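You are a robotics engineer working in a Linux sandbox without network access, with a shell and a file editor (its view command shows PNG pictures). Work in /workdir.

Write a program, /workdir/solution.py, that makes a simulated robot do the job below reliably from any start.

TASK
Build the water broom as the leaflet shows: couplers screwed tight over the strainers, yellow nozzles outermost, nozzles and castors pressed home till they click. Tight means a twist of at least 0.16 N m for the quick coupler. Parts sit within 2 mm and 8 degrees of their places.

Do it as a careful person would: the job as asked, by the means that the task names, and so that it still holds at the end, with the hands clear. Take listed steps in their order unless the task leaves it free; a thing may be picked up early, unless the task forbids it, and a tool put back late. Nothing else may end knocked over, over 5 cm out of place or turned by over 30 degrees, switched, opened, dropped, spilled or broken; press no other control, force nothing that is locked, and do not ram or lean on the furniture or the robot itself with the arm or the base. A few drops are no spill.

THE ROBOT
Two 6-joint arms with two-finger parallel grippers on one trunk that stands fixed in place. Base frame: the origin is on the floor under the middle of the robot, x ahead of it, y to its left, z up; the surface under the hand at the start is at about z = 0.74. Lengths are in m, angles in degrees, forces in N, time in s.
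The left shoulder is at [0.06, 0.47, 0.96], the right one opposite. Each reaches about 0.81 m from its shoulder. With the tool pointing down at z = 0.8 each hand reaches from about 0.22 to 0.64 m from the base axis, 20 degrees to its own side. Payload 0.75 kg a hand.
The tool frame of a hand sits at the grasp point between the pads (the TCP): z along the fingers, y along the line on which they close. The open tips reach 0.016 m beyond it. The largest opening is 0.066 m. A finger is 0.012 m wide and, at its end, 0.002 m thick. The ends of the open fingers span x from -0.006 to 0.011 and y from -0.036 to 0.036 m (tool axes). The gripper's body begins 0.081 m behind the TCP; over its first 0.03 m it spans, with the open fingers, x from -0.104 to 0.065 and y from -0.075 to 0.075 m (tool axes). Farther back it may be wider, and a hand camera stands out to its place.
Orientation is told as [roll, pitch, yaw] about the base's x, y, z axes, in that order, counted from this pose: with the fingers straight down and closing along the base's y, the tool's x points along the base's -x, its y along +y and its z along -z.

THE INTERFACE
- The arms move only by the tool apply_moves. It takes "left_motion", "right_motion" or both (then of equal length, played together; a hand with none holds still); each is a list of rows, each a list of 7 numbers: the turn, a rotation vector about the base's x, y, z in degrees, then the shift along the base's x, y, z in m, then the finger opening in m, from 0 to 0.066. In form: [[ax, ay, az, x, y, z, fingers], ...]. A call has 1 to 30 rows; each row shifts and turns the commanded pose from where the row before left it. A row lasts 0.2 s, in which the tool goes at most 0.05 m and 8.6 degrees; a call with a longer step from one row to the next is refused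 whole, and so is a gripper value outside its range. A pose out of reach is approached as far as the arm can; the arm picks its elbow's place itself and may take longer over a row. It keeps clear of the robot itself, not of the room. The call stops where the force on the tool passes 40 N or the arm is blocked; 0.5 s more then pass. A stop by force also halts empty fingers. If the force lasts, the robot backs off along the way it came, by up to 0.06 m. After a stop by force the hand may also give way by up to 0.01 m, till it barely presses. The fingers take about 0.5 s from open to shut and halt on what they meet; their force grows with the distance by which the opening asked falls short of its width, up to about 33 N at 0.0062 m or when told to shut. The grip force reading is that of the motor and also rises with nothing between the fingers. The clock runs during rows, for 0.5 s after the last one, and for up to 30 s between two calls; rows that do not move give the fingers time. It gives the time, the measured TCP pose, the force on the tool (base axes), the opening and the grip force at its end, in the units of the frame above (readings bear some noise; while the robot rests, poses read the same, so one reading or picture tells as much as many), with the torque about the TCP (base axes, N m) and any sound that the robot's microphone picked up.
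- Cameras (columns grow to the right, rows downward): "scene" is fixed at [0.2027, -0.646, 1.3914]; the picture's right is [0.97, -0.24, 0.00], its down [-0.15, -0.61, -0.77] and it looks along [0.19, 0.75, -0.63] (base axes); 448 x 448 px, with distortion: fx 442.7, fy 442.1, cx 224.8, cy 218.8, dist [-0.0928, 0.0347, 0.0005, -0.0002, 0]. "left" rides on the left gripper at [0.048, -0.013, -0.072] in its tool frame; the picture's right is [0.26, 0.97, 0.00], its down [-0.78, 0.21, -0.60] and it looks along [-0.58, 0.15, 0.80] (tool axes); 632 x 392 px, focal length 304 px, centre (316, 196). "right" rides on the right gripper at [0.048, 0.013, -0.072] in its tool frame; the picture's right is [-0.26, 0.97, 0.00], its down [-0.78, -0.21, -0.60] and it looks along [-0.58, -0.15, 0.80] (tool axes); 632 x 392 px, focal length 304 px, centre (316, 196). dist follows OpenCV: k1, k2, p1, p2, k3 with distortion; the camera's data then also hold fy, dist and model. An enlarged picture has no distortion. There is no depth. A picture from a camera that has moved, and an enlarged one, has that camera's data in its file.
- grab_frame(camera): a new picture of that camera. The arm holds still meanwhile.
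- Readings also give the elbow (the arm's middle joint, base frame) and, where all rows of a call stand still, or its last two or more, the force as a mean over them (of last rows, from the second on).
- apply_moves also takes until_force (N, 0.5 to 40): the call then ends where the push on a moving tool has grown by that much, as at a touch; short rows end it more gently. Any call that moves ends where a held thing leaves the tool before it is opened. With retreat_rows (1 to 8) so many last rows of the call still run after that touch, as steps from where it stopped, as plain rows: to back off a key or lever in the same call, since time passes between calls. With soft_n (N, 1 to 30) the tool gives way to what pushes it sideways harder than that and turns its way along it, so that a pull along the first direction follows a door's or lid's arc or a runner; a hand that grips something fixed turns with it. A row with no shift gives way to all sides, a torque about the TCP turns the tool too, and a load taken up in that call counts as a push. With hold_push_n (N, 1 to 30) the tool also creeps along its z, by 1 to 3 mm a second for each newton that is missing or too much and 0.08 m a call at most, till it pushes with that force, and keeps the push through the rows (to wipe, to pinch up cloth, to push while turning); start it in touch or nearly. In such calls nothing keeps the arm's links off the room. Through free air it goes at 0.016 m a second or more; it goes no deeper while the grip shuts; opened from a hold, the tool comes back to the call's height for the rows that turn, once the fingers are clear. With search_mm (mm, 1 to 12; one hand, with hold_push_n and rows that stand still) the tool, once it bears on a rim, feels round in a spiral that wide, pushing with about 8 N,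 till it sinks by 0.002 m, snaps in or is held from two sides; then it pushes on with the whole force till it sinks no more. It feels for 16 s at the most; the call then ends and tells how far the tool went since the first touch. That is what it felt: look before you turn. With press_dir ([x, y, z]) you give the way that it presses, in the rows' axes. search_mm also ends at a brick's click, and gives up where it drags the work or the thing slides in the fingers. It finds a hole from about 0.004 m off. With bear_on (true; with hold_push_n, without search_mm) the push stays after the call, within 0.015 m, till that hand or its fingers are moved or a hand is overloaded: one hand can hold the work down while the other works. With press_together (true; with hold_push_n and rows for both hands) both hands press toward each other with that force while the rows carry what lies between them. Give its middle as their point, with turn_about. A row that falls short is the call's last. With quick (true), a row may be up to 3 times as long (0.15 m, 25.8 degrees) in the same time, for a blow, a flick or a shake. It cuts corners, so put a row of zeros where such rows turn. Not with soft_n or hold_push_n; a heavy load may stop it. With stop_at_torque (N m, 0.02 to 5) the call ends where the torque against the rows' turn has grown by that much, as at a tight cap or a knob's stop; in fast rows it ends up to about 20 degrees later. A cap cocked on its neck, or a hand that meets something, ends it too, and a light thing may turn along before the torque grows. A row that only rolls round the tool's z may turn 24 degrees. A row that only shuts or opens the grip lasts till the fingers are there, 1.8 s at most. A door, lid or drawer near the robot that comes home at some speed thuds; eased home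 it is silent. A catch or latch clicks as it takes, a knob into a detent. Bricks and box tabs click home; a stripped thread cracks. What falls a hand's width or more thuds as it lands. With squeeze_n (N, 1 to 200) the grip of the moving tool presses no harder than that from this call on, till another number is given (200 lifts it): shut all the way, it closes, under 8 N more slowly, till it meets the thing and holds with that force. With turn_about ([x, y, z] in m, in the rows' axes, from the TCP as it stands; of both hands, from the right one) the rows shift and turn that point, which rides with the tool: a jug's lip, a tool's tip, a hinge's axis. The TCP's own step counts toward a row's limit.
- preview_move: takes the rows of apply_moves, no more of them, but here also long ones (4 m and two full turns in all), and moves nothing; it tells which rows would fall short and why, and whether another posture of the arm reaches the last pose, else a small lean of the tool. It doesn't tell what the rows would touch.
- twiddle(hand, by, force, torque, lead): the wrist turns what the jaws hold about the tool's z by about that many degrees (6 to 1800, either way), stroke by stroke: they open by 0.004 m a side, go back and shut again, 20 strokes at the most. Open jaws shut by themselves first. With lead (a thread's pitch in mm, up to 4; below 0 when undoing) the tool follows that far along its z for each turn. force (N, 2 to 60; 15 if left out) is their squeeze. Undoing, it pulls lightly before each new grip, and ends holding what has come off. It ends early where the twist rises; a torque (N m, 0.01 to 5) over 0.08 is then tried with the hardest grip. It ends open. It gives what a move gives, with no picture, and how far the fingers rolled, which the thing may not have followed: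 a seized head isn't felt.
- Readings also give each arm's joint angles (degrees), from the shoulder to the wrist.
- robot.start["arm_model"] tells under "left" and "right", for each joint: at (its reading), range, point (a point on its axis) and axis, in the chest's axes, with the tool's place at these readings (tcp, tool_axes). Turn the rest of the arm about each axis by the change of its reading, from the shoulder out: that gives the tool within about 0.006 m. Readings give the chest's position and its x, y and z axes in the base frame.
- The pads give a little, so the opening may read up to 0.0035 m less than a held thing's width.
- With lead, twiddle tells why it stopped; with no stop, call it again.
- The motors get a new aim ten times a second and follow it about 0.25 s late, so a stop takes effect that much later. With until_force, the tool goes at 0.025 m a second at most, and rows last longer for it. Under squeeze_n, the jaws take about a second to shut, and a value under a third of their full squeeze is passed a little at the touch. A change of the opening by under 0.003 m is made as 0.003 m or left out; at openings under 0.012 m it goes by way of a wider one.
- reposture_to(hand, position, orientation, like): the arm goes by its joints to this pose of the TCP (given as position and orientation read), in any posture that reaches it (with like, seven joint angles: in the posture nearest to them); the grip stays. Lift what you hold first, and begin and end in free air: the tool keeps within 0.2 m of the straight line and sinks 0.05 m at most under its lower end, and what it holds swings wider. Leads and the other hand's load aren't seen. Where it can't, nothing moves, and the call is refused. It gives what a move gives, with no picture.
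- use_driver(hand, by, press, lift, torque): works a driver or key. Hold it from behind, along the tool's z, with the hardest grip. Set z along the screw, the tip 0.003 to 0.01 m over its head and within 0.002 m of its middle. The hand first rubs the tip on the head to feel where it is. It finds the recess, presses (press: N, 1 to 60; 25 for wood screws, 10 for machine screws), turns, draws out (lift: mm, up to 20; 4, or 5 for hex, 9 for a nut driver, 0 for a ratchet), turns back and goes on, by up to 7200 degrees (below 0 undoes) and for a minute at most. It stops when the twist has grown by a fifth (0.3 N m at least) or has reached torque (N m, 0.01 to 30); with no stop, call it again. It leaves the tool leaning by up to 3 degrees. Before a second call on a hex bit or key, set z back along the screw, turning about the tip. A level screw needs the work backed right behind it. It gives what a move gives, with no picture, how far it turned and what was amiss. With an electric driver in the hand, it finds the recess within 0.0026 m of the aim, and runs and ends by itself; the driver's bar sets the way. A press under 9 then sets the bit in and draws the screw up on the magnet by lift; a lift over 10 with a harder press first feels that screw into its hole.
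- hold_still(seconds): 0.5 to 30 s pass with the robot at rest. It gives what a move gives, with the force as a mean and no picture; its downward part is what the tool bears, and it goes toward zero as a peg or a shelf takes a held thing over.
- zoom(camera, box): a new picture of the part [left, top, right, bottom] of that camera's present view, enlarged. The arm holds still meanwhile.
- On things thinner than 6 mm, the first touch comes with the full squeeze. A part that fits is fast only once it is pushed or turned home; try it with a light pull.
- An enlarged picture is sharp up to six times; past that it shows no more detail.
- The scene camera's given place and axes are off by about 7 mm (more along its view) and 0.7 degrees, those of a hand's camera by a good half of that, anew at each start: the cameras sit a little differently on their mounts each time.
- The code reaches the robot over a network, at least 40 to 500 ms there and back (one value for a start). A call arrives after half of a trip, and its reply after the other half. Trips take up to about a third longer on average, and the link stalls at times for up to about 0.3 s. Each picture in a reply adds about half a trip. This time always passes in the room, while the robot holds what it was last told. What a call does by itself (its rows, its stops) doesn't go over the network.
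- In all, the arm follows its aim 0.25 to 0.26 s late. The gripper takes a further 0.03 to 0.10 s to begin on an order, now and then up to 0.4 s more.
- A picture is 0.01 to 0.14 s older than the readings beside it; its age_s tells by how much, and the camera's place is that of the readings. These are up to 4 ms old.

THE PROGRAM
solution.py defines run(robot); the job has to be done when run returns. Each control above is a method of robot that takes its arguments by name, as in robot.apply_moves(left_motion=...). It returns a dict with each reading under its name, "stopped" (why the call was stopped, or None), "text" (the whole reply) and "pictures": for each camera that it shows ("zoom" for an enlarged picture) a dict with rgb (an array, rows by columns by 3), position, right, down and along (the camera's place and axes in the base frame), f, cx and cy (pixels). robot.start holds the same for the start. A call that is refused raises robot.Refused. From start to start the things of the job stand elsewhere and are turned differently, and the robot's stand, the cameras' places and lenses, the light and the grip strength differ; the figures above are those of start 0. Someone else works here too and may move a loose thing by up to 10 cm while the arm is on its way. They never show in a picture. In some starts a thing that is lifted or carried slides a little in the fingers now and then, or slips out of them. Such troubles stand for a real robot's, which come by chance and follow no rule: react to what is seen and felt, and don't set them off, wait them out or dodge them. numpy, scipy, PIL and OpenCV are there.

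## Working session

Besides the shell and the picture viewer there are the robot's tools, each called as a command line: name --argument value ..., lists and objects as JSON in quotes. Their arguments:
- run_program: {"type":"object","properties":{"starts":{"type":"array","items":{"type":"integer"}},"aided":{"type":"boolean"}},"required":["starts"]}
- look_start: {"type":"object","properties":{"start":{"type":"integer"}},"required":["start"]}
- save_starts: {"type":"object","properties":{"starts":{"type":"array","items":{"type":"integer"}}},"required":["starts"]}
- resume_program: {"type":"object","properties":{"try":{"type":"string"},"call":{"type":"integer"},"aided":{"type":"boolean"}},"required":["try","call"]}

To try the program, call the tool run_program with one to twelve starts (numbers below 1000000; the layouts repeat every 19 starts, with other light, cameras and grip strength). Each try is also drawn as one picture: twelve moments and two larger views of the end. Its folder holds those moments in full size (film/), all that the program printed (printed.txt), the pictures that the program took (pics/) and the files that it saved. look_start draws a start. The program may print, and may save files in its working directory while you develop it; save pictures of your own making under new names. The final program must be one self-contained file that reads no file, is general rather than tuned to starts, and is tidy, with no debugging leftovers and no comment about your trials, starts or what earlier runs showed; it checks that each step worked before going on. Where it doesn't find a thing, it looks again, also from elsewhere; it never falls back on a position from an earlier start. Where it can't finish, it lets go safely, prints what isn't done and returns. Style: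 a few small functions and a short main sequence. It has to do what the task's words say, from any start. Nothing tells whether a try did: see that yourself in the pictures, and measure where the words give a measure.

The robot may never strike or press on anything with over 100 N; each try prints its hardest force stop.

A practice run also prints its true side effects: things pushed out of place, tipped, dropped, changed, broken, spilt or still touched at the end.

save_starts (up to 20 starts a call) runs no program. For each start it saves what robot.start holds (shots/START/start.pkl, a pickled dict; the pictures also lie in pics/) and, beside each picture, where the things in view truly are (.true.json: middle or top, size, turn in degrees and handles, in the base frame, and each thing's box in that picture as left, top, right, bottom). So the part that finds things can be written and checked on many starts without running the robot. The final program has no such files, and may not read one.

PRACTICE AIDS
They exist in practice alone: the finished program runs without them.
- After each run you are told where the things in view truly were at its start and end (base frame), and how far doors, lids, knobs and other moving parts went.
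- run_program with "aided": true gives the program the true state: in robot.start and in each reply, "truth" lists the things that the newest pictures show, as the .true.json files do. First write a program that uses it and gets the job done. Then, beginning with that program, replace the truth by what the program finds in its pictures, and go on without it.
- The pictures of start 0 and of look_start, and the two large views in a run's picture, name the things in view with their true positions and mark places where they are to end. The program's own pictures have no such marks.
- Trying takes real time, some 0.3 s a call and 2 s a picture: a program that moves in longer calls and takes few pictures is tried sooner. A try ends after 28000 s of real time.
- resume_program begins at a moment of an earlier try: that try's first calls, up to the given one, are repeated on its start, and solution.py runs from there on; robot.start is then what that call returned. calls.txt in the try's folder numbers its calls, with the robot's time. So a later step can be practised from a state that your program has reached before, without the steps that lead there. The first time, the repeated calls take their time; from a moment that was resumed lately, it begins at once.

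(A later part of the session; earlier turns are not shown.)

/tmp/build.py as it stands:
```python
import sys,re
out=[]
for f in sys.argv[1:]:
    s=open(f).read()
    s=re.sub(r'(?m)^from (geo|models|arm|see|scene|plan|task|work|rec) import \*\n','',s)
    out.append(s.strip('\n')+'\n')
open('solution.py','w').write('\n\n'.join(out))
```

```bash
cd /workdir && ls && wc -l geo.py models.py see.py arm.py scene.py plan.py task.py work.py rec.py build.py && cat geo.py models.py
```

```text
an1.py
an2.py
an3.py
an4.py
an5.py
an6.py
an7.py
an8.py
arm.py
b.txt
ba.py
bak3
barcal.py
barcal2.py
barcal3.pkl
barcal3.py
barviews.pkl
build.py
dev.py
e1.py
e2.py
e3.py
e4.py
e5.py
e6.py
e7.py
fing.py
geo.py
k1.py
k2.py
k3.py
lay.py
lib0.py
lib1.py
mk.sh
models.py
mont.py
ov1.py
partcal.py
partcal2.py
partcal3.py
partviews.pkl
partviews2.pkl
pics
plan.py
r1.txt
r4.txt
rec.py
reg1.py
reg2.py
reg_011_start1.pkl
reg_011_start4.pkl
runs
scene.py
see.py
shots
show.py
solution.py
start0
t1.pkl
t1.py
t10.py
t2.pkl
t2.py
t3.py
t4.py
t5.py
t6.py
t7.py
t8.py
t9.py
task.py
top.py
v
work.py
zooms.pkl
  286 geo.py
  115 models.py
   75 see.py
  223 arm.py
  191 scene.py
  194 plan.py
   75 task.py
  107 work.py
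   42 rec.py
    7 build.py
 1315 total
import collections
import functools
import itertools

import cv2
import numpy as np
from scipy.spatial import ConvexHull
from scipy.spatial.transform import Rotation

MM = 1e-3
DEG = np.pi / 180
EX, EY, UP = np.eye(3)


# ---------------------------------------------------------------- rigid poses (4 x 4 matrices)

def unit(v):
    return v / np.maximum(np.linalg.norm(v, axis=-1, keepdims=True), 1e-12)


def turn(rotvec):
    return cv2.Rodrigues(np.asarray(rotvec, float))[0]


def rotvec(R):
    return Rotation.from_matrix(R).as_rotvec()


def angle(a, b):
    return np.arccos(np.clip(np.dot(unit(a), unit(b)), -1, 1))


def pose(p=(0, 0, 0), R=np.eye(3)):
    T = np.eye(4)
    T[:3, :3], T[:3, 3] = R, p
    return T


def inv(T):
    return pose(-T[:3, :3].T @ T[:3, 3], T[:3, :3].T)


def apply(T, pts):
    return np.asarray(pts) @ T[:3, :3].T + T[:3, 3]


def shifted(T, d):
    return pose(T[:3, 3] + d, T[:3, :3])


def nudged(T, x):
    """T turned by x[:3] about its own origin and shifted by x[3:], both in the outer axes."""
    return pose(T[:3, 3] + x[3:], turn(x[:3]) @ T[:3, :3])


def gap(A, B):
    """The nudge that takes B to A."""
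    return np.r_[rotvec(A[:3, :3] @ B[:3, :3].T), A[:3, 3] - B[:3, 3]]


def about(point, rv):
    """The rotation rv about a point."""
    R = turn(rv)
    return pose(point - R @ point, R)


def frame(p, z, x=EX):
    """A pose at p with the given z axis and its x axis as near x as can be."""
    z = unit(np.asarray(z, float))
    y = np.cross(z, x)
    y = unit(y if np.linalg.norm(y) > 1e-3 else np.cross(z, EY))
    return pose(p, np.c_[np.cross(y, z), y, z])


def heading(a):
    return np.array([np.cos(a), np.sin(a), 0.0])


# ---------------------------------------------------------------- shapes

def circle(r, z, n=24, at=(0, 0), phase=0.0):
    a = phase + np.arange(n) * 2 * np.pi / n
    return np.c_[at[0] + r * np.cos(a), at[1] + r * np.sin(a), np.full(n, z)]


class Shape:
    """Convex solids, and the edges by which they are known in a picture. Built in mm, kept in m."""

    def __init__(self, step=1.5):
        self.step = step
        self.solids, self.corners, self.tubes = [], [], []
        self.pts, self.dirs = np.zeros((0, 3)), np.zeros((0, 3))

    def solid(self, corners):
        corners = np.asarray(corners, float) * MM
        self.solids.append(np.unique(ConvexHull(corners).equations.round(7), axis=0))
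        self.corners.append(corners)
        return self

    def mark(self, pts, dirs):
        self.pts, self.dirs = np.r_[self.pts, pts * MM], np.r_[self.dirs, unit(dirs)]
        return self

    def line(self, a, b, n=None):
        a, b = np.array(a, float), np.array(b, float)
        n = n or max(2, round(np.linalg.norm(b - a) / self.step))
        return self.mark(a + np.outer((np.arange(n) + 0.5) / n, b - a), np.tile(b - a, (n, 1)))

    def ring(self, r, z, at=(0, 0), T=np.eye(4)):
        n = max(16, round(2 * np.pi * r / self.step))
        return self.mark(apply(T, circle(r, z, n, at)), circle(1, 0, n, phase=np.pi / 2) @ T[:3, :3].T)

    def lathe(self, profile, rings=(), at=(0, 0), T=np.eye(4)):
        """A convex turned solid with the profile [(r, z), ...]; rings are the (r, z) of its sharp edges."""
        self.solid(apply(T, np.vstack([circle(r, z, 20, at) for r, z in profile])))
        for (r0, z0), (r1, z1) in zip(profile, profile[1:]):
            if r0 == r1:
                self.tubes.append((*apply(T, [(*at, z0), (*at, z1)]) * MM, r0 * MM))
        for r, z in rings:
            self.ring(r, z, at, T)
        return self

    def prism(self, bottom, top, rims=(0, 1), sides=True):
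        bottom, top = np.array(bottom, float), np.array(top, float)
        self.solid(np.r_[bottom, top])
        for i in range(len(top)):
            for k in rims:
                self.line((bottom, top)[k][i - 1], (bottom, top)[k][i])
            if sides:
                self.line(bottom[i], top[i])
        return self

    def box(self, xs, ys, zs, **kw):
        plan = [(xs[0], ys[0]), (xs[1], ys[0]), (xs[1], ys[1]), (xs[0], ys[1])]
        return self.prism(*([(*c, z) for c in plan] for z in zs), **kw)

    def edges(self, eye):
        """Points and directions of the sharp edges and of the outlines seen from eye."""
        pts, dirs = [self.pts], [self.dirs]
        for a, b, r in self.tubes:
            axis, n = unit(b - a), max(2, round(np.linalg.norm(b - a) / MM / self.step))
            out = eye - a - axis * ((eye - a) @ axis)
            cos = r / max(np.linalg.norm(out), 1e-9)
            if cos < 0.9:
                for side in (-1, 1):
                    rim = r * (cos * unit(out) + side * np.sqrt(1 - cos * cos) * np.cross(axis, unit(out)))
                    pts.append(a + rim + np.outer((np.arange(n) + 0.5) / n, b - a))
                    dirs.append(np.tile(axis, (n, 1)))
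        return np.vstack(pts), np.vstack(dirs)

    def hides(self, pts, eye, grow=-0.1 * MM):
        """Which points lie behind a solid, seen from eye."""
        hidden = np.zeros(len(pts), bool)
        for planes in self.solids:
            start = planes[:, :3] @ eye + planes[:, 3] - grow
            rate = (pts - eye) @ planes[:, :3].T
            t = -start / np.where(np.abs(rate) < 1e-12, 1e-12, rate)
            enter = np.where(rate < 0, t, 0).max(1)
            hidden |= enter < np.where(rate >= 0, t, 1).min(1).clip(None, 1)
        return hidden

    def distance(self, pts):
        """Roughly how far each point is from the shape; below 0 inside."""
        return np.min([(pts @ p[:, :3].T + p[:, 3]).max(1) for p in self.solids], axis=0)


# ---------------------------------------------------------------- pictures and edge fitting

class Picture:
    """A pinhole picture; its camera frame has x to the right, y down and z along the view."""

    def __init__(self, data):
        self.rgb, self.f, self.centre = np.asarray(data["rgb"]), data["f"], np.array([data["cx"], data["cy"]]) - 0.5
        axes = Rotation.from_matrix(np.c_[data["right"], data["down"], data["along"]]).as_matrix()
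        self.read = pose(data["position"], axes)
        self.size = np.array(self.rgb.shape[1::-1])
        self.smooth = cv2.GaussianBlur(self.rgb.astype(np.float32), (0, 0), 0.8)
        self.nearest = None

    def project(self, pts):
        return self.centre + self.f * pts[..., :2] / np.maximum(pts[..., 2:], 1e-3)

    def ray(self, uv):
        uv = (np.asarray(uv, float) - self.centre) / self.f
        return np.concatenate([uv, np.ones_like(uv[..., :1])], -1)

    def inside(self, uv, border=3):
        return ((uv > border) & (uv < self.size - 1 - border)).all(-1)

    def sample(self, uv, image=None):
        flat = uv.reshape(len(uv), -1, 2).astype(np.float32)
        out = cv2.remap(self.smooth if image is None else image, flat, None, cv2.INTER_LINEAR,
                        borderMode=cv2.BORDER_REPLICATE)
        return out.reshape(uv.shape[:-1] + out.shape[2:])

    def nearest_edges(self):
        """For eight directions and every pixel, the nearest edge pixel of about that direction."""
        if self.nearest is None:
            gx, gy = (cv2.Sobel(np.sqrt(self.smooth + 8) * 20, cv2.CV_32F, *d) for d in ((1, 0), (0, 1)))
            best = np.argmax(gx * gx + gy * gy, 2)[..., None]
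            gx, gy = (np.take_along_axis(g, best, 2)[..., 0] for g in (gx, gy))
            edge = cv2.Canny(gx.astype(np.int16), gy.astype(np.int16), 20, 40, L2gradient=True) > 0
            way = np.arctan2(gy, gx) * 8 / np.pi
            self.nearest = np.full((8, *edge.shape, 2), -999, np.int16)
            for k in range(8):
                mask = edge & (np.abs((way - k + 4) % 8 - 4) < 0.9)
                if mask.any():
                    labels = cv2.distanceTransformWithLabels((~mask).astype(np.uint8), cv2.DIST_L2, 3,
                                                             labelType=cv2.DIST_LABEL_PIXEL)[1]
                    self.nearest[k] = np.argwhere(mask)[:, ::-1][labels - 1]
        return self.nearest


class Trace:
    """The visible edge points of posed shapes in one picture, and how they move with a nudge about pivot."""

    def __init__(self, pic, things, pivot, screens=(), spacing=3.0):
        pts, dirs, steps = [], [], []
        for shape, T in things:
            p, d = shape.edges(inv(T)[:3, 3])
            pts.append(apply(T, p))
            dirs.append(d @ T[:3, :3].T)
            steps.append(np.full(len(p), shape.step * MM))
        pts, dirs, steps = np.vstack(pts), np.vstack(dirs), np.concatenate(steps)
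        uv = pic.project(pts)
        along = pic.project(pts + dirs * steps[:, None]) - uv
        dense = np.cumsum(np.minimum(np.linalg.norm(along, axis=1) / spacing, 1)) // 1
        keep = np.flatnonzero((np.diff(dense, prepend=0) > 0) & pic.inside(uv) & (pts[:, 2] > 0.02))
        for shape, T, grow in [(*t, -0.1 * MM) for t in things] + list(screens):
            keep = keep[~shape.hides(apply(inv(T), pts[keep]), inv(T)[:3, 3], grow)]
        self.pic, self.pts, self.uv = pic, pts[keep], uv[keep]
        self.along = unit(along[keep])
        self.normal = self.along[:, ::-1] * [-1, 1]
        moves = np.concatenate([np.cross(np.eye(3)[:, None], self.pts - pivot),
                                np.broadcast_to(np.eye(3)[:, None], (3, len(keep), 3))])
        depth = self.pts[:, 2:]
        self.flow = (pic.f * (moves[..., :2] - moves[..., 2:] * self.pts[:, :2] / depth) / depth).transpose(1, 2, 0)
        self.rate = np.einsum("nc,nck->nk", self.normal, self.flow)

    def chamfer(self, xs):
        """For a batch of nudges: the way across to the nearest like edge, and the distance to it."""
        uv = self.uv + np.einsum("nck,mk->mnc", self.flow, xs, optimize=True)
        cell = np.clip(np.rint(uv).astype(int), 0, self.pic.size - 1)
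        way = np.rint(np.arctan2(self.normal[:, 1], self.normal[:, 0]) * 8 / np.pi).astype(int) % 8
        d = self.pic.nearest_edges()[way, cell[..., 1], cell[..., 0]] - uv
        return (d * self.normal).sum(2), np.sqrt((d * d).sum(2))

    def peaks(self, reach):
        """Places and strengths of the edges that cross each point's normal within reach pixels."""
        offsets = np.arange(-reach - 2, reach + 3)
        strip = (self.uv[:, None, None] + offsets[:, None, None] * self.normal[:, None, None]
                 + np.array([-1.5, 0, 1.5])[:, None] * self.along[:, None, None])
        colour = np.sqrt(self.pic.sample(strip) + 8).mean(2) * 20
        slope = np.linalg.norm(colour[:, 2:] - colour[:, :-2], axis=2) / 2
        before, mid, after = slope[:, :-2], slope[:, 1:-1], slope[:, 2:]
        fine = (after - before) / np.maximum(2 * (2 * mid - before - after), 1e-6)
        return offsets[2:-2] + fine.clip(-0.5, 0.5), ((mid >= before) & (mid > after)) * mid ** 2 / (mid ** 2 + 30)


def search(trace, spread, tries=120):
    """The nudge within about spread (a 6 x k matrix of standard deviations) that lays the trace on edges."""
    rate = trace.rate @ spread
    z = np.random.default_rng(0).normal(size=(tries, spread.shape[1]))
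    z[0] = 0
    for sigma in (8, 8, 6, 5, 4, 3, 3, 2, 2, 1.5):
        across, far = trace.chamfer(z @ spread.T)
        w = 0.05 / sigma ** 2 / (1 + (far / sigma) ** 2) ** 2
        H = (w[:, None] * rate.T) @ rate + np.eye(z.shape[1])
        z += np.linalg.solve(H, ((w * across) @ rate - z)[..., None])[..., 0]
    far = trace.chamfer(z @ spread.T)[1]
    return spread @ z[np.argmax(np.exp(-far ** 2 / 4.5).sum(1) - 0.004 * len(rate) * (z * z).sum(1))]


def polish(traces, spread, so_far, reach):
    """Sub-pixel fit. Gives the nudge, the share of points that found an edge, and the fit's information."""
    rate = np.vstack([t.rate for t in traces])
    places, strength = (np.vstack(v) for v in zip(*(t.peaks(reach) for t in traces)))
    A, z0, z = rate @ spread, np.linalg.pinv(spread) @ so_far, np.zeros(spread.shape[1])
    for sigma in np.geomspace(reach / 2, 0.8, 8):
        miss = places - (A @ z)[:, None]
        like = strength * np.exp(-0.5 * (miss / sigma) ** 2)
        share = like / (like.sum(1, keepdims=True) + 0.15)
        w = share.sum(1) * 0.2 / sigma ** 2
        z += np.linalg.solve((A.T * w) @ A + np.eye(len(z)), A.T @ (share * miss).sum(1) * 0.2 / sigma ** 2 - z - z0)
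    found = (strength * (np.abs(places - (A @ z)[:, None]) < 1.5)).max(1)
    return spread @ z, found.mean(), (rate.T * w) @ rate
from geo import *


# ---------------------------------------------------------------- the things, in mm; a part's z is up when it is fitted

def chamfered(r, z0, z1, c0, c1):
    return [(r - c0, z0), (r, z0 + c0), (r, z1 - c1), (r - c1, z1)]


def strainer_shape():
    head = chamfered(6.7, 11, 20.2, 0.2, 1)
    return Shape(0.7).lathe([(4.7, 0), (4.7, 11)], [(4.7, 0)]).lathe(head, [*head[1:], (3.45, 20.2)])


def coupler_shape():
    shape = Shape(0.9).prism(circle(14, 0, 6), circle(14, 12.85, 6)).ring(9.1, 0)
    shape.lathe([(10.9, 12.85), (10.9, 16.75)], [(10.9, 12.85)])
    return shape.lathe([(12.85, 16.75), (12.85, 34.8), (12.2, 35.5)], [(12.85, 16.75), (12.2, 35.5), (6.85, 35.5)])


def nozzle_shape():
    plug, head = [(4.3, 0), (5.5, 1.2), (5.5, 13)], chamfered(10.5, 13, 26.15, 0.85, 1)
    return Shape(0.8).lathe(plug, [*plug, (5.5, 5.15), (5.5, 8.2)]).lathe(head, [*head, (8.3, 26.15)])


def spacer_shape():
    body = [(10.9, 0), (10.9, 13.7)]
    return Shape(0.8).lathe(body, [*body, (6.37, 0), (6.37, 13.7)])


def castor_shape():
    shape = Shape(1.2).lathe([(10.9, 0), (10.9, 21.2)], [(10.9, 0), (7.05, 0)])
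    shape.lathe([(12.4, 21.2), (12.4, 25.3)], [(12.4, 21.2)])
    tyre = chamfered(19, -8.45, 8.45, 2.5, 2.5)
    shape.lathe(tyre, [*tyre[1:3], (12, -8.45), (12, 8.45)], T=pose((3, 0, 48.25), turn(EX * np.pi / 2)))
    shape.box((-10.95, 10.95), (-11.4, 11.4), (25.3, 27.3), rims=(0,), sides=False)
    cheek = [(-10.95, 27.3), (10.95, 27.3), (8.8, 50.5), (3, 55.8), (-2.8, 50.5)]
    for side in (-1, 1):
        shape.prism(*([(x, side * y, z) for x, z in cheek] for y in (8.45, 11.4)), rims=(1,), sides=False)
    return shape


PORTS, PINS = (-84.3, -28.1, 28.1, 84.3), (-150, 150)
BAR_TOP, PORT_TOP, PIN_TOP = 33, 44.8, 65.9


def bench_shape():
    """The bar in its fixture and what stands round it. The origin is on the table under the bar's middle."""
    shape = Shape(1.5).box((-35.6, 36.4), (-189.7, 189.7), (0, 6.3))
    shape.box((-14.9, 14.9), (-168.7, 168.7), (6.3, BAR_TOP), rims=()).line((14.9, -168, BAR_TOP), (14.9, 168, BAR_TOP))
    for side in (-1, 1):
        shape.line((-14, side * 168.7, BAR_TOP), (14, side * 168.7, BAR_TOP))
        shape.box((-14.9, 14.9), (side * 170.5, side * 181.3), (6.3, 21.2))
        for front in (-1, 1):
            shape.box((front * 15.7, front * 26.1), (side * 104.5, side * 132), (6.3, 21.2))
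    for y in PORTS:
        port = [(8.6, BAR_TOP), (8.6, PORT_TOP - 1.1), (8.3, PORT_TOP - 0.85)]
        shape.lathe(port, [port[0], (7.6, PORT_TOP), (5.15, PORT_TOP - 0.8)], (0, y))
    for y in PINS:
        pin = [(5.9, BAR_TOP), (5.9, PIN_TOP - 1.6), (4.45, PIN_TOP)]
        shape.lathe(pin, pin, (0, y))
    for side in (-1, 1):
        shape.box((-180.8, -88.7), (side * 33, side * 217), (0, 17))
        shape.lathe([(5, 17), (5, 29)], [(5, 17)], (-110.5, side * 194))
        for y in (56, 102, 148, 194):
            shape.ring(5.3, 17, (-158.6, side * y))
    shape.box((-27, 17), (377, 421), (0, 20))
    return shape


def finger_section(opening, back):
    """The corners (x, y, z) of the cross-section of the +y finger so many mm behind its tip."""
    k, inner = min(back, 72) / 16, 0.515 * opening / MM - 0.1
    near, far, y0, y1 = 6 + 3.3 * k, -4.3 - 5 * k, inner + 1.25 * k, inner + 1.65 + 6.6 * k
    return np.array([(x, y, 16 - back) for x, y in ((near, y0), (far, y0), (far, y1), (near, y1))])


def fingers_shape(opening):
    shape = Shape(0.7)
    for side in (-1, 1):
        tip, mid, root = (finger_section(opening, back) * [1, side, 1] for back in (0, 16, 72))
        shape.solid(np.r_[tip, root + np.outer([1, 0, 0, 1], [4, 0, 0])]).line(tip[0], tip[3], 4).line(tip[0], tip[1], 12)
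        shape.line(tip[1], mid[1], 20).line(tip[3], mid[3], 20)
    return shape


def surroundings_shape():
    """Room to stay out of: scrap dish, piston, valve, brass inlet and leaflets."""
    shape = Shape()
    for xs, ys, top in (((-212, -117), (310, 458), 28), ((-15, 5), (389, 409), 110), ((-110, 10), (465, 620), 150),
                        ((15, 60), (-10, 10), 32)):
        shape.solid([(x, y, z) for x in xs for y in ys for z in (0, top)])
    return shape.solid([(x, y, z) for x, z in ((60, 0), (160, 280), (400, 0)) for y in (-300, 700)])


BODY = (((-30, -75, -115), (30, 75, -81)), ((28, -27, -98), (66, 27, -68)), ((-105, -25, -145), (-30, 25, -90)),
        ((-35, -40, -230), (35, 40, -115)))


BODY_CORNERS = np.array([corner for box in BODY for corner in itertools.product(*zip(*box))]) * MM


def hand_points(opening):
    """Points all over the gripper, in the tool's frame."""
    pts = []
    for back in (0, 2, 5, 9, 14, 20, 27, 35, 44, 54, 65, 76, 88):
        corners = finger_section(opening, back)
        for a, b in zip(corners, np.roll(corners, 1, 0)):
            row = np.linspace(a, b, int(np.linalg.norm(b - a) / (3 + back / 10)) + 2)[1:]
            pts += [row, row * [1, -1, 1]]
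    for lo, hi in BODY:
        axes = [np.linspace(a, b, int((b - a) / 12) + 2) for a, b in zip(lo, hi)]
        block = np.stack(np.meshgrid(*axes), -1).reshape(-1, 3)
        pts.append(block[(np.isclose(block, lo) | np.isclose(block, hi)).any(1)])
    return np.vstack(pts) * MM
```

```bash
cd /workdir && cat see.py
```

```text
from models import *


def spread(turning, shifting):
    return np.diag(np.r_[np.ones(3) * turning * DEG, np.ones(3) * shifting * MM])


def fit(pics, things, T, freedom, screens=(), rough=True, reaches=(6, 3)):
    """Fits things, posed relative to T in the camera's frame, to the pictures' edges.
    Gives the pose, the share of edge points that were found, their number, and the fit's information."""
    def traces(x):
        moved = nudged(T, x)
        found = [Trace(pic, [(s, moved @ A) for s, A in things], moved[:3, 3], screens) for pic in pics]
        return [t for t in found if len(t.uv) >= 10]

    x, share, information = np.zeros(6), 0.0, np.zeros((6, 6))
    for reach in [None] * rough + list(reaches):
        seen = traces(x)
        if not seen:
            return T, 0.0, 0, information
        if reach is None:
            x = search(seen[-1], freedom)
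        else:
            step, share, information = polish(seen, freedom, x, reach)
            x = x + step
    return nudged(T, x), share, sum(len(t.uv) for t in seen), information


def find_mount(pic, told, opening):
    """Where the camera truly sits on the gripper, from its view of the fingertips."""
    fingers = [(fingers_shape(opening), np.eye(4))]
    fits = [fit([pic], fingers, shifted(inv(told), np.array([dx, dy, 0]) * MM), spread(0.1, 3))
            for dx in (-4, 0, 4) for dy in (-4, 0, 4)]
    return inv(max(fits, key=lambda f: f[1])[0])


def likeliest(pic, camera, shape, poses, shifts, free, count, sigma=3.0):
    """Of the poses, each moved by each of the shifts, so many unlike ones that lie best on the picture's edges.
    free marks the pixels that the fingers do not hide."""
    found = []
    for T in poses:
        eye = apply(inv(T), camera[:3, 3])
        pts, dirs = shape.edges(eye)
        keep = np.arange(0, len(pts), len(pts) // 500 + 1)
        keep = keep[~shape.hides(pts[keep], eye)]
        seen = inv(camera) @ T
        pts, dirs = apply(seen, pts[keep]), dirs[keep] @ seen[:3, :3].T
        along = pic.project(pts + dirs * MM) - pic.project(pts)
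        way = np.rint(np.arctan2(along[:, 0], -along[:, 1]) * 8 / np.pi).astype(int) % 8
        uv = pic.project(pts + (shifts @ camera[:3, :3])[:, None])
        u, v = np.moveaxis(np.clip(np.rint(uv).astype(int), 0, pic.size - 1), 2, 0)
        far = ((pic.nearest_edges()[way, v, u] - uv) ** 2).sum(2)
        score = ((np.exp(-far / (2 * sigma ** 2)) - 0.3) * (free[v, u] & pic.inside(uv))).mean(1)
        found += [(score[k], shifted(T, shifts[k])) for k in np.argsort(-score)[:5 * count]]
    best = []
    for score, T in sorted(found, key=lambda f: -f[0]):
        if len(best) < count and all(np.abs(gap(T, B) / spread(25, 15).diagonal()).max() > 1 for B in best):
            best.append(T)
    return best


def outline(pic, solids, T, grow=0):
    """The pixels that convex solids, posed by T in the camera's frame, cover."""
    mask = np.zeros(pic.rgb.shape[:2], np.uint8)
    for corners in solids:
        pts = apply(T, corners)
        if pts[:, 2].max() > 0.01:
            hull = cv2.convexHull(np.rint(pic.project(pts).clip(-2e4, 2e4)).astype(np.int32))
            cv2.fillConvexPoly(mask, hull, 1)
    return cv2.dilate(mask, np.ones((2 * grow + 1,) * 2, np.uint8)) > 0


def grid(xs, ys, step):
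    x, y = np.meshgrid(np.arange(*xs, step), np.arange(*ys, step))
    return np.c_[x.ravel(), y.ravel(), 0 * x.ravel()]
```

```bash
cd /workdir && cat arm.py
```

```text
from see import *


# ---------------------------------------------------------------- the arms

UPPER_ARM, FOREARM, HAND = 0.306, 0.300, 0.1997
WIDE = 0.066
SAG = 0.005
JOINT_LOW, JOINT_HIGH = np.array([-120, -50, 27, -172, 6, -172]), np.array([120, 78, 160, 172, 122, 172])
DOWN = np.diag([-1.0, 1, -1])
SLACK = np.array([0.3, 0.65, 0.3, 0.15, 0.15, 0.3]) * DEG
STIFFNESS = np.array([150, 350, 380, 50, 55, 30])
TRUNK, TRUNK_RADIUS = np.array([-0.05, 0, -0.18]), 0.165
FIRST_DOUBT = np.r_[np.array([1, 0.7, 0.9, 2.5, 2, 2.5, 0.4, 0.4, 1.2]) * DEG, 0.025, 0.025, 0.004, spread(0.6, 2).diagonal()]
JITTER = np.array([0.1, 0.12, 0.12, 0.1, 0.1, 0.15]) * DEG


def forward(q):
    """The tool's pose from the shoulder."""
    R = turn(UP * q[0]) @ turn(EY * q[1])
    elbow = UPPER_ARM * R[:, 2]
    R = R @ turn(EY * q[2])
    wrist = elbow + FOREARM * R[:, 2]
    R = R @ turn(UP * q[3]) @ turn(EY * q[4]) @ turn(UP * q[5])
    return pose(wrist + HAND * R[:, 2], R)


def inverse(T):
    """The joint angles for a tool pose, with the elbow up and the wrist bent forward."""
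    v = T[:3, 3] - HAND * T[:3, 2]
    bend = np.arccos(np.clip((v @ v - UPPER_ARM ** 2 - FOREARM ** 2) / (2 * UPPER_ARM * FOREARM), -1, 1))
    lift = angle(v, UP) - np.arctan2(FOREARM * np.sin(bend), UPPER_ARM + FOREARM * np.cos(bend))
    waist = np.arctan2(v[1], v[0])
    R = (turn(UP * waist) @ turn(EY * (lift + bend))).T @ T[:3, :3]
    return np.array([waist, lift, bend, np.arctan2(R[1, 2], R[0, 2]), np.arccos(np.clip(R[2, 2], -1, 1)),
                     np.arctan2(R[2, 1], -R[2, 0])])


def tool_axes(azimuth, tilt):
    """The tool leaning from straight down toward azimuth, with its camera underneath."""
    return turn(UP * azimuth) @ turn(-EY * tilt) @ DOWN


class Arm:
    """One arm. Its poses are in the bench's frame. What its camera sees of the bench teaches it where its shoulder
    is (root), how its joints and its hand are off their readings (offsets, bias), and what error is left just now."""

    def __init__(self, robot, hand):
        self.robot, self.hand = robot, hand
        self.side = 1 if hand == "left" else -1
        self.shoulder = np.array([0.06, 0.47 * self.side, 0.96])
        self.root, self.offsets, self.bias = pose(self.shoulder - UP * 0.74), np.zeros(6), np.eye(4)
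        self.doubt, self.error, self.lag = np.diag(FIRST_DOUBT ** 2), np.zeros(6), np.zeros(6)
        self.opening, self.held, self.grip, self.parked, self.clicks = WIDE, None, None, False, 0
        self.take_in(robot.start)
        self.aim = self.q
        first = Picture(robot.start["pictures"][hand])
        self.told_mount = inv(forward(self.q)) @ shifted(first.read, -self.shoulder)
        self.mount = find_mount(first, self.told_mount, self.width)

    def take_in(self, reply):
        axes = Rotation.from_euler("xyz", reply[self.hand + "_orientation"], degrees=True).as_matrix() @ DOWN
        self.q = inverse(pose(reply[self.hand + "_position"] - self.shoulder, axes))
        self.width, self.reply = reply[self.hand + "_width"], reply

    @property
    def tool(self):
        return self.pose_at(self.q)

    @property
    def camera(self):
        return self.tool @ self.mount

    def pose_at(self, q):
        return nudged(self.root @ forward(q + self.offsets) @ self.bias, self.error)

    def joints(self, T):
        return inverse(inv(self.root) @ nudged(T, -self.error) @ inv(self.bias)) - self.offsets

    def jacobian(self):
        tool = self.tool
        return np.array([gap(self.pose_at(self.q + d * 1e-4), tool) / 1e-4 for d in np.eye(6)]).T

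    def sensitivity(self):
        """How the tool moves with the offsets, the root and the bias."""
        tool, by_root = self.tool, np.eye(6)
        by_root[3:, :3] = np.cross(np.eye(3), tool[:3, 3] - self.root[:3, 3]).T
        return np.c_[self.jacobian(), by_root, np.kron(np.eye(2), tool[:3, :3])]

    def sway(self):
        """How far the tool may be from where it is reckoned to be."""
        J = self.sensitivity()
        return np.linalg.cholesky(J @ self.doubt @ J.T + spread(0.6, 2) ** 2)

    def learn(self, tool, information=None):
        """Takes in where the tool was seen to be, by a Kalman step if the sighting's information is given."""
        self.error = np.zeros(6)
        if information is not None:
            J = self.sensitivity()
            noise = np.linalg.inv(information + np.eye(6)) + spread(0.5, 1.3) ** 2
            gain = self.doubt @ J.T @ np.linalg.inv(J @ self.doubt @ J.T + noise)
            step = gain @ gap(tool, self.tool)
            self.offsets, self.root = self.offsets + step[:6], nudged(self.root, step[6:12])
            self.bias = self.bias @ nudged(np.eye(4), step[12:])
            self.doubt = self.doubt - gain @ J @ self.doubt + np.diag(FIRST_DOUBT ** 2) * 1e-4
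        self.error = gap(tool, self.tool)

    def bearing(self, point):
        return np.arctan2(*(point - self.root[:3, 3])[1::-1])

    def ease(self, T):
        """How many degrees the joints keep from their limits, a stretched elbow and a straight wrist at T,
        or how many mm the gripper keeps from the trunk, whichever is less."""
        q = self.joints(T) / DEG
        out, _, up = (apply(T, BODY_CORNERS) - self.root[:3, 3] - TRUNK).T
        return min(np.minimum(q - JOINT_LOW, JOINT_HIGH - q).min(), (np.hypot(out, up.clip(0)).min() - TRUNK_RADIUS) / MM)

    def send(self, rows, **options):
        """Plays rows, and tells whether all were played. A stop leaves the aim where the hand is, which is too low."""
        self.parked = False
        for i in range(0, len(rows), 30):
            self.take_in(self.robot.apply_moves(**{self.hand + "_motion": rows[i:i + 30]}, **options))
            self.clicks += any(word in str(self.reply.get("heard")) for word in ("snap", "click"))
            if self.reply["stopped"]:
                self.aim, self.lag = self.q, self.joints(shifted(self.tool, -UP * SAG)) - self.q
                return False
        return True

    def follow(self, path, rest=False, onward=False):
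        """Goes through path, a list of joint angles, or of finger openings to take up on the way. Each aim leads
        by the joint's slack the way it is moving; with rest it is taken back at the end, lest the joint creep on.
        With onward it counts from the last aim, which a hand that bears on something has not reached."""
        q, lag, aims = self.aim if onward else self.q, self.lag, []
        aim, rows = forward(q + lag), []
        lag = lag.clip(-SLACK, SLACK)
        for step in path:
            if np.ndim(step):
                lag, q = np.where(np.abs(step - q) > 0.01 * DEG, np.sign(step - q) * SLACK, lag), step
            else:
                self.opening = float(step)
            aims.append((q + lag, self.opening))
        if rest:
            aims, lag = aims + [aims[-1], aims[-1], (q, self.opening)], 0 * lag
        for angles, opening in aims:
            step, aim = gap(forward(angles), aim), forward(angles)
            n = int(max(np.linalg.norm(step[:3]) / (8.5 * DEG), np.linalg.norm(step[3:]) / 0.049)) + 1
            rows += [[*(step[:3] / DEG / n).tolist(), *(step[3:] / n).tolist(), opening]] * n
        self.aim, self.lag = q, lag
        return self.send(rows)

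    def seek(self):
        """Lowers a held part, feeling round for its hole, till it bears. A search that runs out keeps pushing;
        a stop on force ends that."""
        if self.send([[0.0] * 7] * 10, hold_push_n=3, search_mm=4, press_dir=[0, 0, -1]):
            self.send([[0, 0, 0, 0, 0, -0.004, 0]] * 5, until_force=1)

    def bear(self, T, point, force):
        """Stays at T and presses straight down through point, aiming each joint as far on as it will give."""
        load = np.r_[np.cross(point - T[:3, 3], -UP), -UP] * force
        aim = self.joints(T) + self.jacobian().T @ load / STIFFNESS
        return self.follow([(self.aim + aim) / 2, aim, aim], onward=True)

    def line(self, T, step=0.02, start=None):
        """A straight path to T."""
        start = self.tool if start is None else start
        way = gap(T, start)
        n = int(max(np.linalg.norm(way[:3]) / (7 * DEG), np.linalg.norm(way[3:]) / step)) + 1
        return [self.joints(nudged(start, way * k / n)) for k in range(1, n + 1)]

    def swing(self, q0, q1):
        """A path by the joints from q0 to q1."""
        poses = [forward(q) for q in np.linspace(q0, q1, 9)]
        steps = np.array([gap(a, b) for a, b in zip(poses[1:], poses)])
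        n = int(8 * max(np.linalg.norm(steps[:, :3], axis=1).max() / (8 * DEG),
                        np.linalg.norm(steps[:, 3:], axis=1).max() / 0.04)) + 1
        return list(np.linspace(q0, q1, n + 1)[1:])

    def travel(self, T, ceiling):
        """A path to T that rises over the height ceiling, crosses, and comes straight down."""
        body = hand_points(self.opening)[::3]
        if self.held:
            body = np.r_[body, apply(self.grip, np.vstack(self.held.kind.shape.corners))]

        def shortfall(pose_):
            return max(0, ceiling - apply(pose_, body)[:, 2].min())

        up, over = (shifted(P, UP * shortfall(P)) for P in (self.tool, T))
        across = self.swing(self.joints(up), self.joints(over))
        for q in across[:-1]:
            P = self.pose_at(q)
            q[1] -= shortfall(P) / np.linalg.norm(P[:3, 3] - self.root[:3, 3])
        return self.line(up, 0.025) + across + self.line(T, 0.02, over)

    def correction(self, T, tolerance):
        """How far off T the tool is, in tolerances, and the joint angles that should do better. A big joint
        steps too coarsely for small errors, so it is left alone where the others can do without it."""
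        miss, J, options = gap(T, self.tool) / tolerance, self.jacobian() / tolerance[:, None], []
        for big in np.ndindex(2, 2, 2):
            A = J * np.r_[big, 1, 1, 1]
            step = np.linalg.solve(A.T @ A + np.eye(6) / (8 * DEG) ** 2, A.T @ miss)
            options.append((np.sum((miss - A @ step) ** 2) + np.sum((A * JITTER) ** 2), self.q + step))
        return np.abs(miss).max(), min(options, key=lambda o: o[0])[1]

    def settle(self, T, tolerance, tries=5):
        for _ in range(tries):
            miss, q = self.correction(T, tolerance)
            if miss < 1:
                return True
            self.follow([q], rest=True)
        return self.correction(T, tolerance)[0] < 1

    def picture(self):
        pic = Picture(self.robot.grab_frame(camera=self.hand)["pictures"][self.hand])
        self.q = inverse(shifted(pic.read @ inv(self.told_mount), -self.shoulder))
        return pic

    def enlarged(self, pic, point, radius):
        """An enlarged part of the present view pic, round a ball."""
        seen = apply(inv(self.camera), point)
        half = np.clip(radius * pic.f / max(seen[2], 0.02) / pic.size[1], 1 / 12, 1 / 2) * pic.size
        middle = np.clip(pic.project(seen), half, pic.size - half)
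        box = [int(round(v)) for v in (*(middle - half), *(middle + half))]
        return Picture(self.robot.zoom(camera=self.hand, box=box)["pictures"]["zoom"])
```

```bash
cd /workdir && cat scene.py
```

```text
from arm import *


# ---------------------------------------------------------------- the parts and where they lie

class Kind:
    """A sort of part. sizes are, in mm: its height, the radius it lies on, the height of the middle of its coloured
    solids, the height and radius at which it is gripped, and the lowest that fingertips may reach. levels are the
    heights of its foot over the table: where it meets what takes it, where it comes to rest, and when it is home."""

    def __init__(self, name, colour, shape, coloured, sizes, levels, rolls=(0,)):
        self.name, self.colour, self.shape, self.rolls = name, colour, shape, np.array(rolls) * DEG
        self.height, self.radius, self.middle, self.grip, self.girth, self.low = np.array(sizes) * MM
        self.mouth, self.rest, self.home = np.array(levels) * MM
        self.coloured = [shape.corners[k] for k in coloured]

    def resting(self, point, step):
        """Its poses at rest over a point of a level surface, turned in steps: lying, upright and upside down."""
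        lying = [pose(point + UP * self.radius - heading(a) * self.middle,
                      turn(UP * a) @ turn(EY * np.pi / 2) @ turn(UP * (roll + np.pi / 2)))
                 for a in np.arange(0, 2 * np.pi, step) for roll in self.rolls]
        turns = np.arange(0, 2 * np.pi, step) if self.name == "castor" else self.rolls
        upright = [pose(point, turn(UP * a)) for a in turns]
        return lying, upright, [T @ pose(UP * self.height, DOWN) for T in upright]


STRAINER = Kind("strainer", "blue", strainer_shape(), [1], (20, 6.6, 15, 16, 6.7, 11.5), (PORT_TOP, 33.8, 33.8))
COUPLER = Kind("coupler", "brass", coupler_shape(), [0, 1, 2], (35.5, 12.7, 18, 26, 12.85, 15), (54, 37.2, BAR_TOP),
               (0, 20, 40))
YELLOW, GREEN = (Kind(colour + " nozzle", colour, nozzle_shape(), [1], (26, 10.5, 19.5, 20.5, 10.5, 15),
                      (68.5, 61.5, 55.5)) for colour in ("yellow", "green"))
SPACER = Kind("spacer", "red", spacer_shape(), [0], (14, 11, 7, 7, 10.9, 2.5), (PIN_TOP, BAR_TOP, BAR_TOP))
CASTOR = Kind("castor", "black", castor_shape(), [0, 1, 2], (67, 12, 33, 11, 10.9, 2), (PIN_TOP, 47.6, 46.5), (0, 180))
KINDS = {STRAINER: 4, COUPLER: 4, YELLOW: 2, GREEN: 2, SPACER: 2, CASTOR: 2}
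BENCH, SURROUNDINGS = bench_shape(), surroundings_shape()
PLACE = np.eye(4)
AREA = (-0.305, 0.055), (-0.285, 0.44)
LIKELY, SURE = 0.8, 0.97


def colours(pic, table):
    """A mask for each colour of part, judged against the table's colour under the same light."""
    r, g, b = np.moveaxis(np.log(pic.smooth + 6) - table, 2, 0)
    warm = (g - b > 0.22) & (r - g > -0.4)
    return {"blue": (b - g + 0.6 * (r - g) > 0.3) & (g - r > 0.3), "red": r - g > 0.4, "brass": warm,
            "green": (g - r > 0.75) & (g - b > 0.05), "yellow": warm & (g - b > 0.6),
            "black": (r < -0.9) & (np.abs(b - g - 0.33) < 0.25) & (np.abs(g - r - 0.3) < 0.25)}


def evidence(pic, kind, T, share, mask, free):
    """How well a fitted pose explains the picture: by its edges, and by the colour within its outline."""
    covered = outline(pic, kind.coloured, T)
    near = outline(pic, kind.shape.corners, T, grow=int(2 * MM * pic.f / T[2, 3]))
    rim = outline(pic, kind.shape.corners, T, grow=int(5 * MM * pic.f / T[2, 3])) & ~near
    inside = (mask & covered & free).sum() / max((covered & free).sum(), 1)
    return share + 0.4 * min(inside, 0.6) - 0.5 * (mask & rim & free).sum() / max((rim & free).sum(), 1)


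def fit_part(pics, camera, kind, T, freedom, screens, rough=True):
    """Fits a part, starting from the pose T. Gives the pose, the share of edge points found and their number."""
    centre = pose(UP * kind.height / 2)
    T, share, count, _ = fit(pics, [(kind.shape, inv(centre))], inv(camera) @ T @ centre, freedom, screens, rough)
    return camera @ T @ inv(centre), share, count


def recognise(pic, camera, kinds, point, table, free, screens):
    """The evidence for, kind and pose of the part that an enlarged picture most likely shows over point."""
    masks, results = colours(pic, table), [(0, None, None)]
    sigma = 1.3 * MM * pic.f / np.linalg.norm(point - camera[:3, 3])

    def try_out(kind, T):
        T, share, count = fit_part([pic], camera, kind, T, spread(8, 2.5), screens)
        if count > 40:
            results.append((evidence(pic, kind, inv(camera) @ T, share, masks[kind.colour], free), kind, T))

    for kind in kinds:
        reach = 0.35 * kind.height + 4 * MM
        shifts = grid((-reach, reach), (-reach, reach), 1.2 * MM + kind.height / 50)
        for poses, count in zip(kind.resting(point, 15 * DEG), (4, 1, kind not in (CASTOR, SPACER))):
            for T in likeliest(pic, camera, kind.shape, poses, shifts, free, count, sigma):
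                try_out(kind, T)
    for _ in range(3):
        best, kind, T = max(results, key=lambda r: r[0])
        if kind is None or best > SURE:
            break
        for axis in np.r_[np.eye(3), -np.eye(3)]:
            try_out(kind, about(apply(T, UP * kind.height / 2), T[:3, :3] @ axis * 18 * DEG) @ T)
        if max(r[0] for r in results) < best + 0.03:
            break
    return max(results, key=lambda r: r[0])


class Part:
    def __init__(self, kind, T):
        self.kind, self.T, self.seated, self.failures = kind, T, False, 0

    @property
    def centre(self):
        return apply(self.T, UP * self.kind.height / 2)


def support(point):
    """The point of the table or of a plate that lies under point."""
    on_plate = -0.181 < point[0] < -0.089 and 0.033 < abs(point[1]) < 0.217
    return np.r_[point[:2], 0.017 * on_plate]


class View:
    """A picture from a hand's camera. The bench's edges in it show where the camera truly is."""

    def __init__(self, arm, parts):
        self.arm, self.pic = arm, arm.picture()
        self.fingers = (fingers_shape(arm.width), inv(arm.mount), MM)
        self.fixed = [(BENCH, PLACE)] + [(p.kind.shape, p.T) for p in parts if p.seated]
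        sway, rng = arm.sway(), np.random.default_rng(0)
        fits = [self.fit_bench([self.pic], arm.tool, sway)]
        while len(fits) < 12 and max(f[0] for f in fits) < 0.7 and fits[0][1] > 100:
            fits.append(self.fit_bench([self.pic], nudged(arm.tool, 1.5 * sway @ rng.normal(size=6)), sway))
        self.share, self.count, tool, information = max(fits, key=lambda f: f[0] * (f[1] > 120))
        self.sure = self.share > 0.62 and self.count > 120
        self.moved = len(fits), gap(tool, arm.tool)
        if self.sure:
            arm.learn(tool, information)

    def fit_bench(self, pics, tool, sway, rough=True, margin=2 * MM):
        """Fits the tool's pose by the bench. Gives the share of edge points found, their number, pose, information."""
        arm, here = self.arm, pose(tool[:3, 3])
        T = inv(tool @ arm.mount) @ here
        axes = np.kron(np.eye(2), T[:3, :3])
        held = [(arm.held.kind.shape, inv(arm.mount) @ arm.grip, margin)] if arm.held else []
        T, share, count, information = fit(pics, [(shape, inv(here) @ A) for shape, A in self.fixed], T, axes @ sway,
                                           [self.fingers] + held, rough)
        return share, count, here @ inv(T) @ inv(arm.mount), axes.T @ information @ axes

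    def refine(self, pic):
        """Sharpens the tool's pose by an enlarged picture."""
        if self.sure:
            self.share, self.count, tool, _ = self.fit_bench([self.pic, pic], self.arm.tool, spread(0.4, 1), False, 0.6 * MM)
            self.arm.learn(tool)

    def free(self, pic):
        return ~outline(pic, self.fingers[0].corners, self.fingers[1], int(pic.f / 70))

    def screens(self, part=None):
        """What may hide a part."""
        things = [(shape, T) for shape, T in self.fixed if part is None or T is not part.T]
        return [self.fingers] + [(shape, inv(self.arm.camera) @ T, -MM) for shape, T in things]

    def table_colour(self):
        pic, T = self.pic, inv(self.arm.camera)
        pts = apply(T, grid(*AREA, 0.008))
        uv = pic.project(pts[pts[:, 2] > 0.02])
        uv = uv[pic.inside(uv)]
        bare = self.free(pic) & ~outline(pic, BENCH.corners + SURROUNDINGS.corners, T)
        colour = np.log(np.array([pic.smooth[v, u] for u, v in uv.astype(int) if bare[v, u]]).reshape(-1, 3) + 6)
        if len(colour) > 20:
            self.arm.table = np.median(colour, 0)
        return self.arm.table

    def spots(self):
        """The colours and places of the patches that may be parts."""
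        pic, camera = self.pic, self.arm.camera
        T, found = inv(camera), []
        masks = colours(pic, self.table_colour())
        free = self.free(pic) & ~outline(pic, SURROUNDINGS.corners, T)
        for shape, seat in self.fixed[1:]:
            free &= ~outline(pic, shape.corners, T @ seat, 4)
        tops = [corners[corners[:, 2] > 0.016] for corners in BENCH.corners if corners[:, 0].min() < -0.15]
        masks["black"] &= ~outline(pic, BENCH.corners, T, 1) | outline(pic, tops, T)
        scale = pic.f * MM / camera[2, 3] * 0.85
        for colour, size, least in (("blue", 4, 0.1), ("red", 7, 0.15), ("green", 6, 0.15), ("brass", 8, 0.15),
                                    ("black", 15, 0.13)):
            blur = cv2.GaussianBlur((masks[colour] & free).astype(np.float32), (0, 0), size * scale)
            for v, u in np.argwhere((blur > least) & (blur == cv2.dilate(blur, np.ones((int(3 * size * scale) | 1,) * 2)))):
                ray = camera[:3, :3] @ pic.ray((u, v))
                hits = [camera[:3, 3] + ray * (z + 0.014 - camera[2, 3]) / ray[2] for z in (0.017, 0)]
                point = support(hits[0]) if support(hits[0])[2] else hits[1] * [1, 1, 0]
                inside = all(lo < x < hi for x, (lo, hi) in zip(point, AREA))
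                if inside and ray[2] < -0.7 * np.linalg.norm(ray):
                    found.append((colour, point))
        return found

    def identify(self, kinds, point):
        size = max(kind.height for kind in kinds)
        pic = self.arm.enlarged(self.pic, point + UP * 0.012, 0.6 * size + 0.012)
        return recognise(pic, self.arm.camera, kinds, point, self.arm.table, self.free(pic), self.screens())

    def shows(self, point, radius):
        """Whether a ball is wholly in sight."""
        uv = self.pic.project(apply(inv(self.arm.camera), point + circle(radius, 0, 12)))
        return self.pic.inside(uv).all() and self.free(self.pic)[tuple(uv.astype(int).T[::-1])].all()
```

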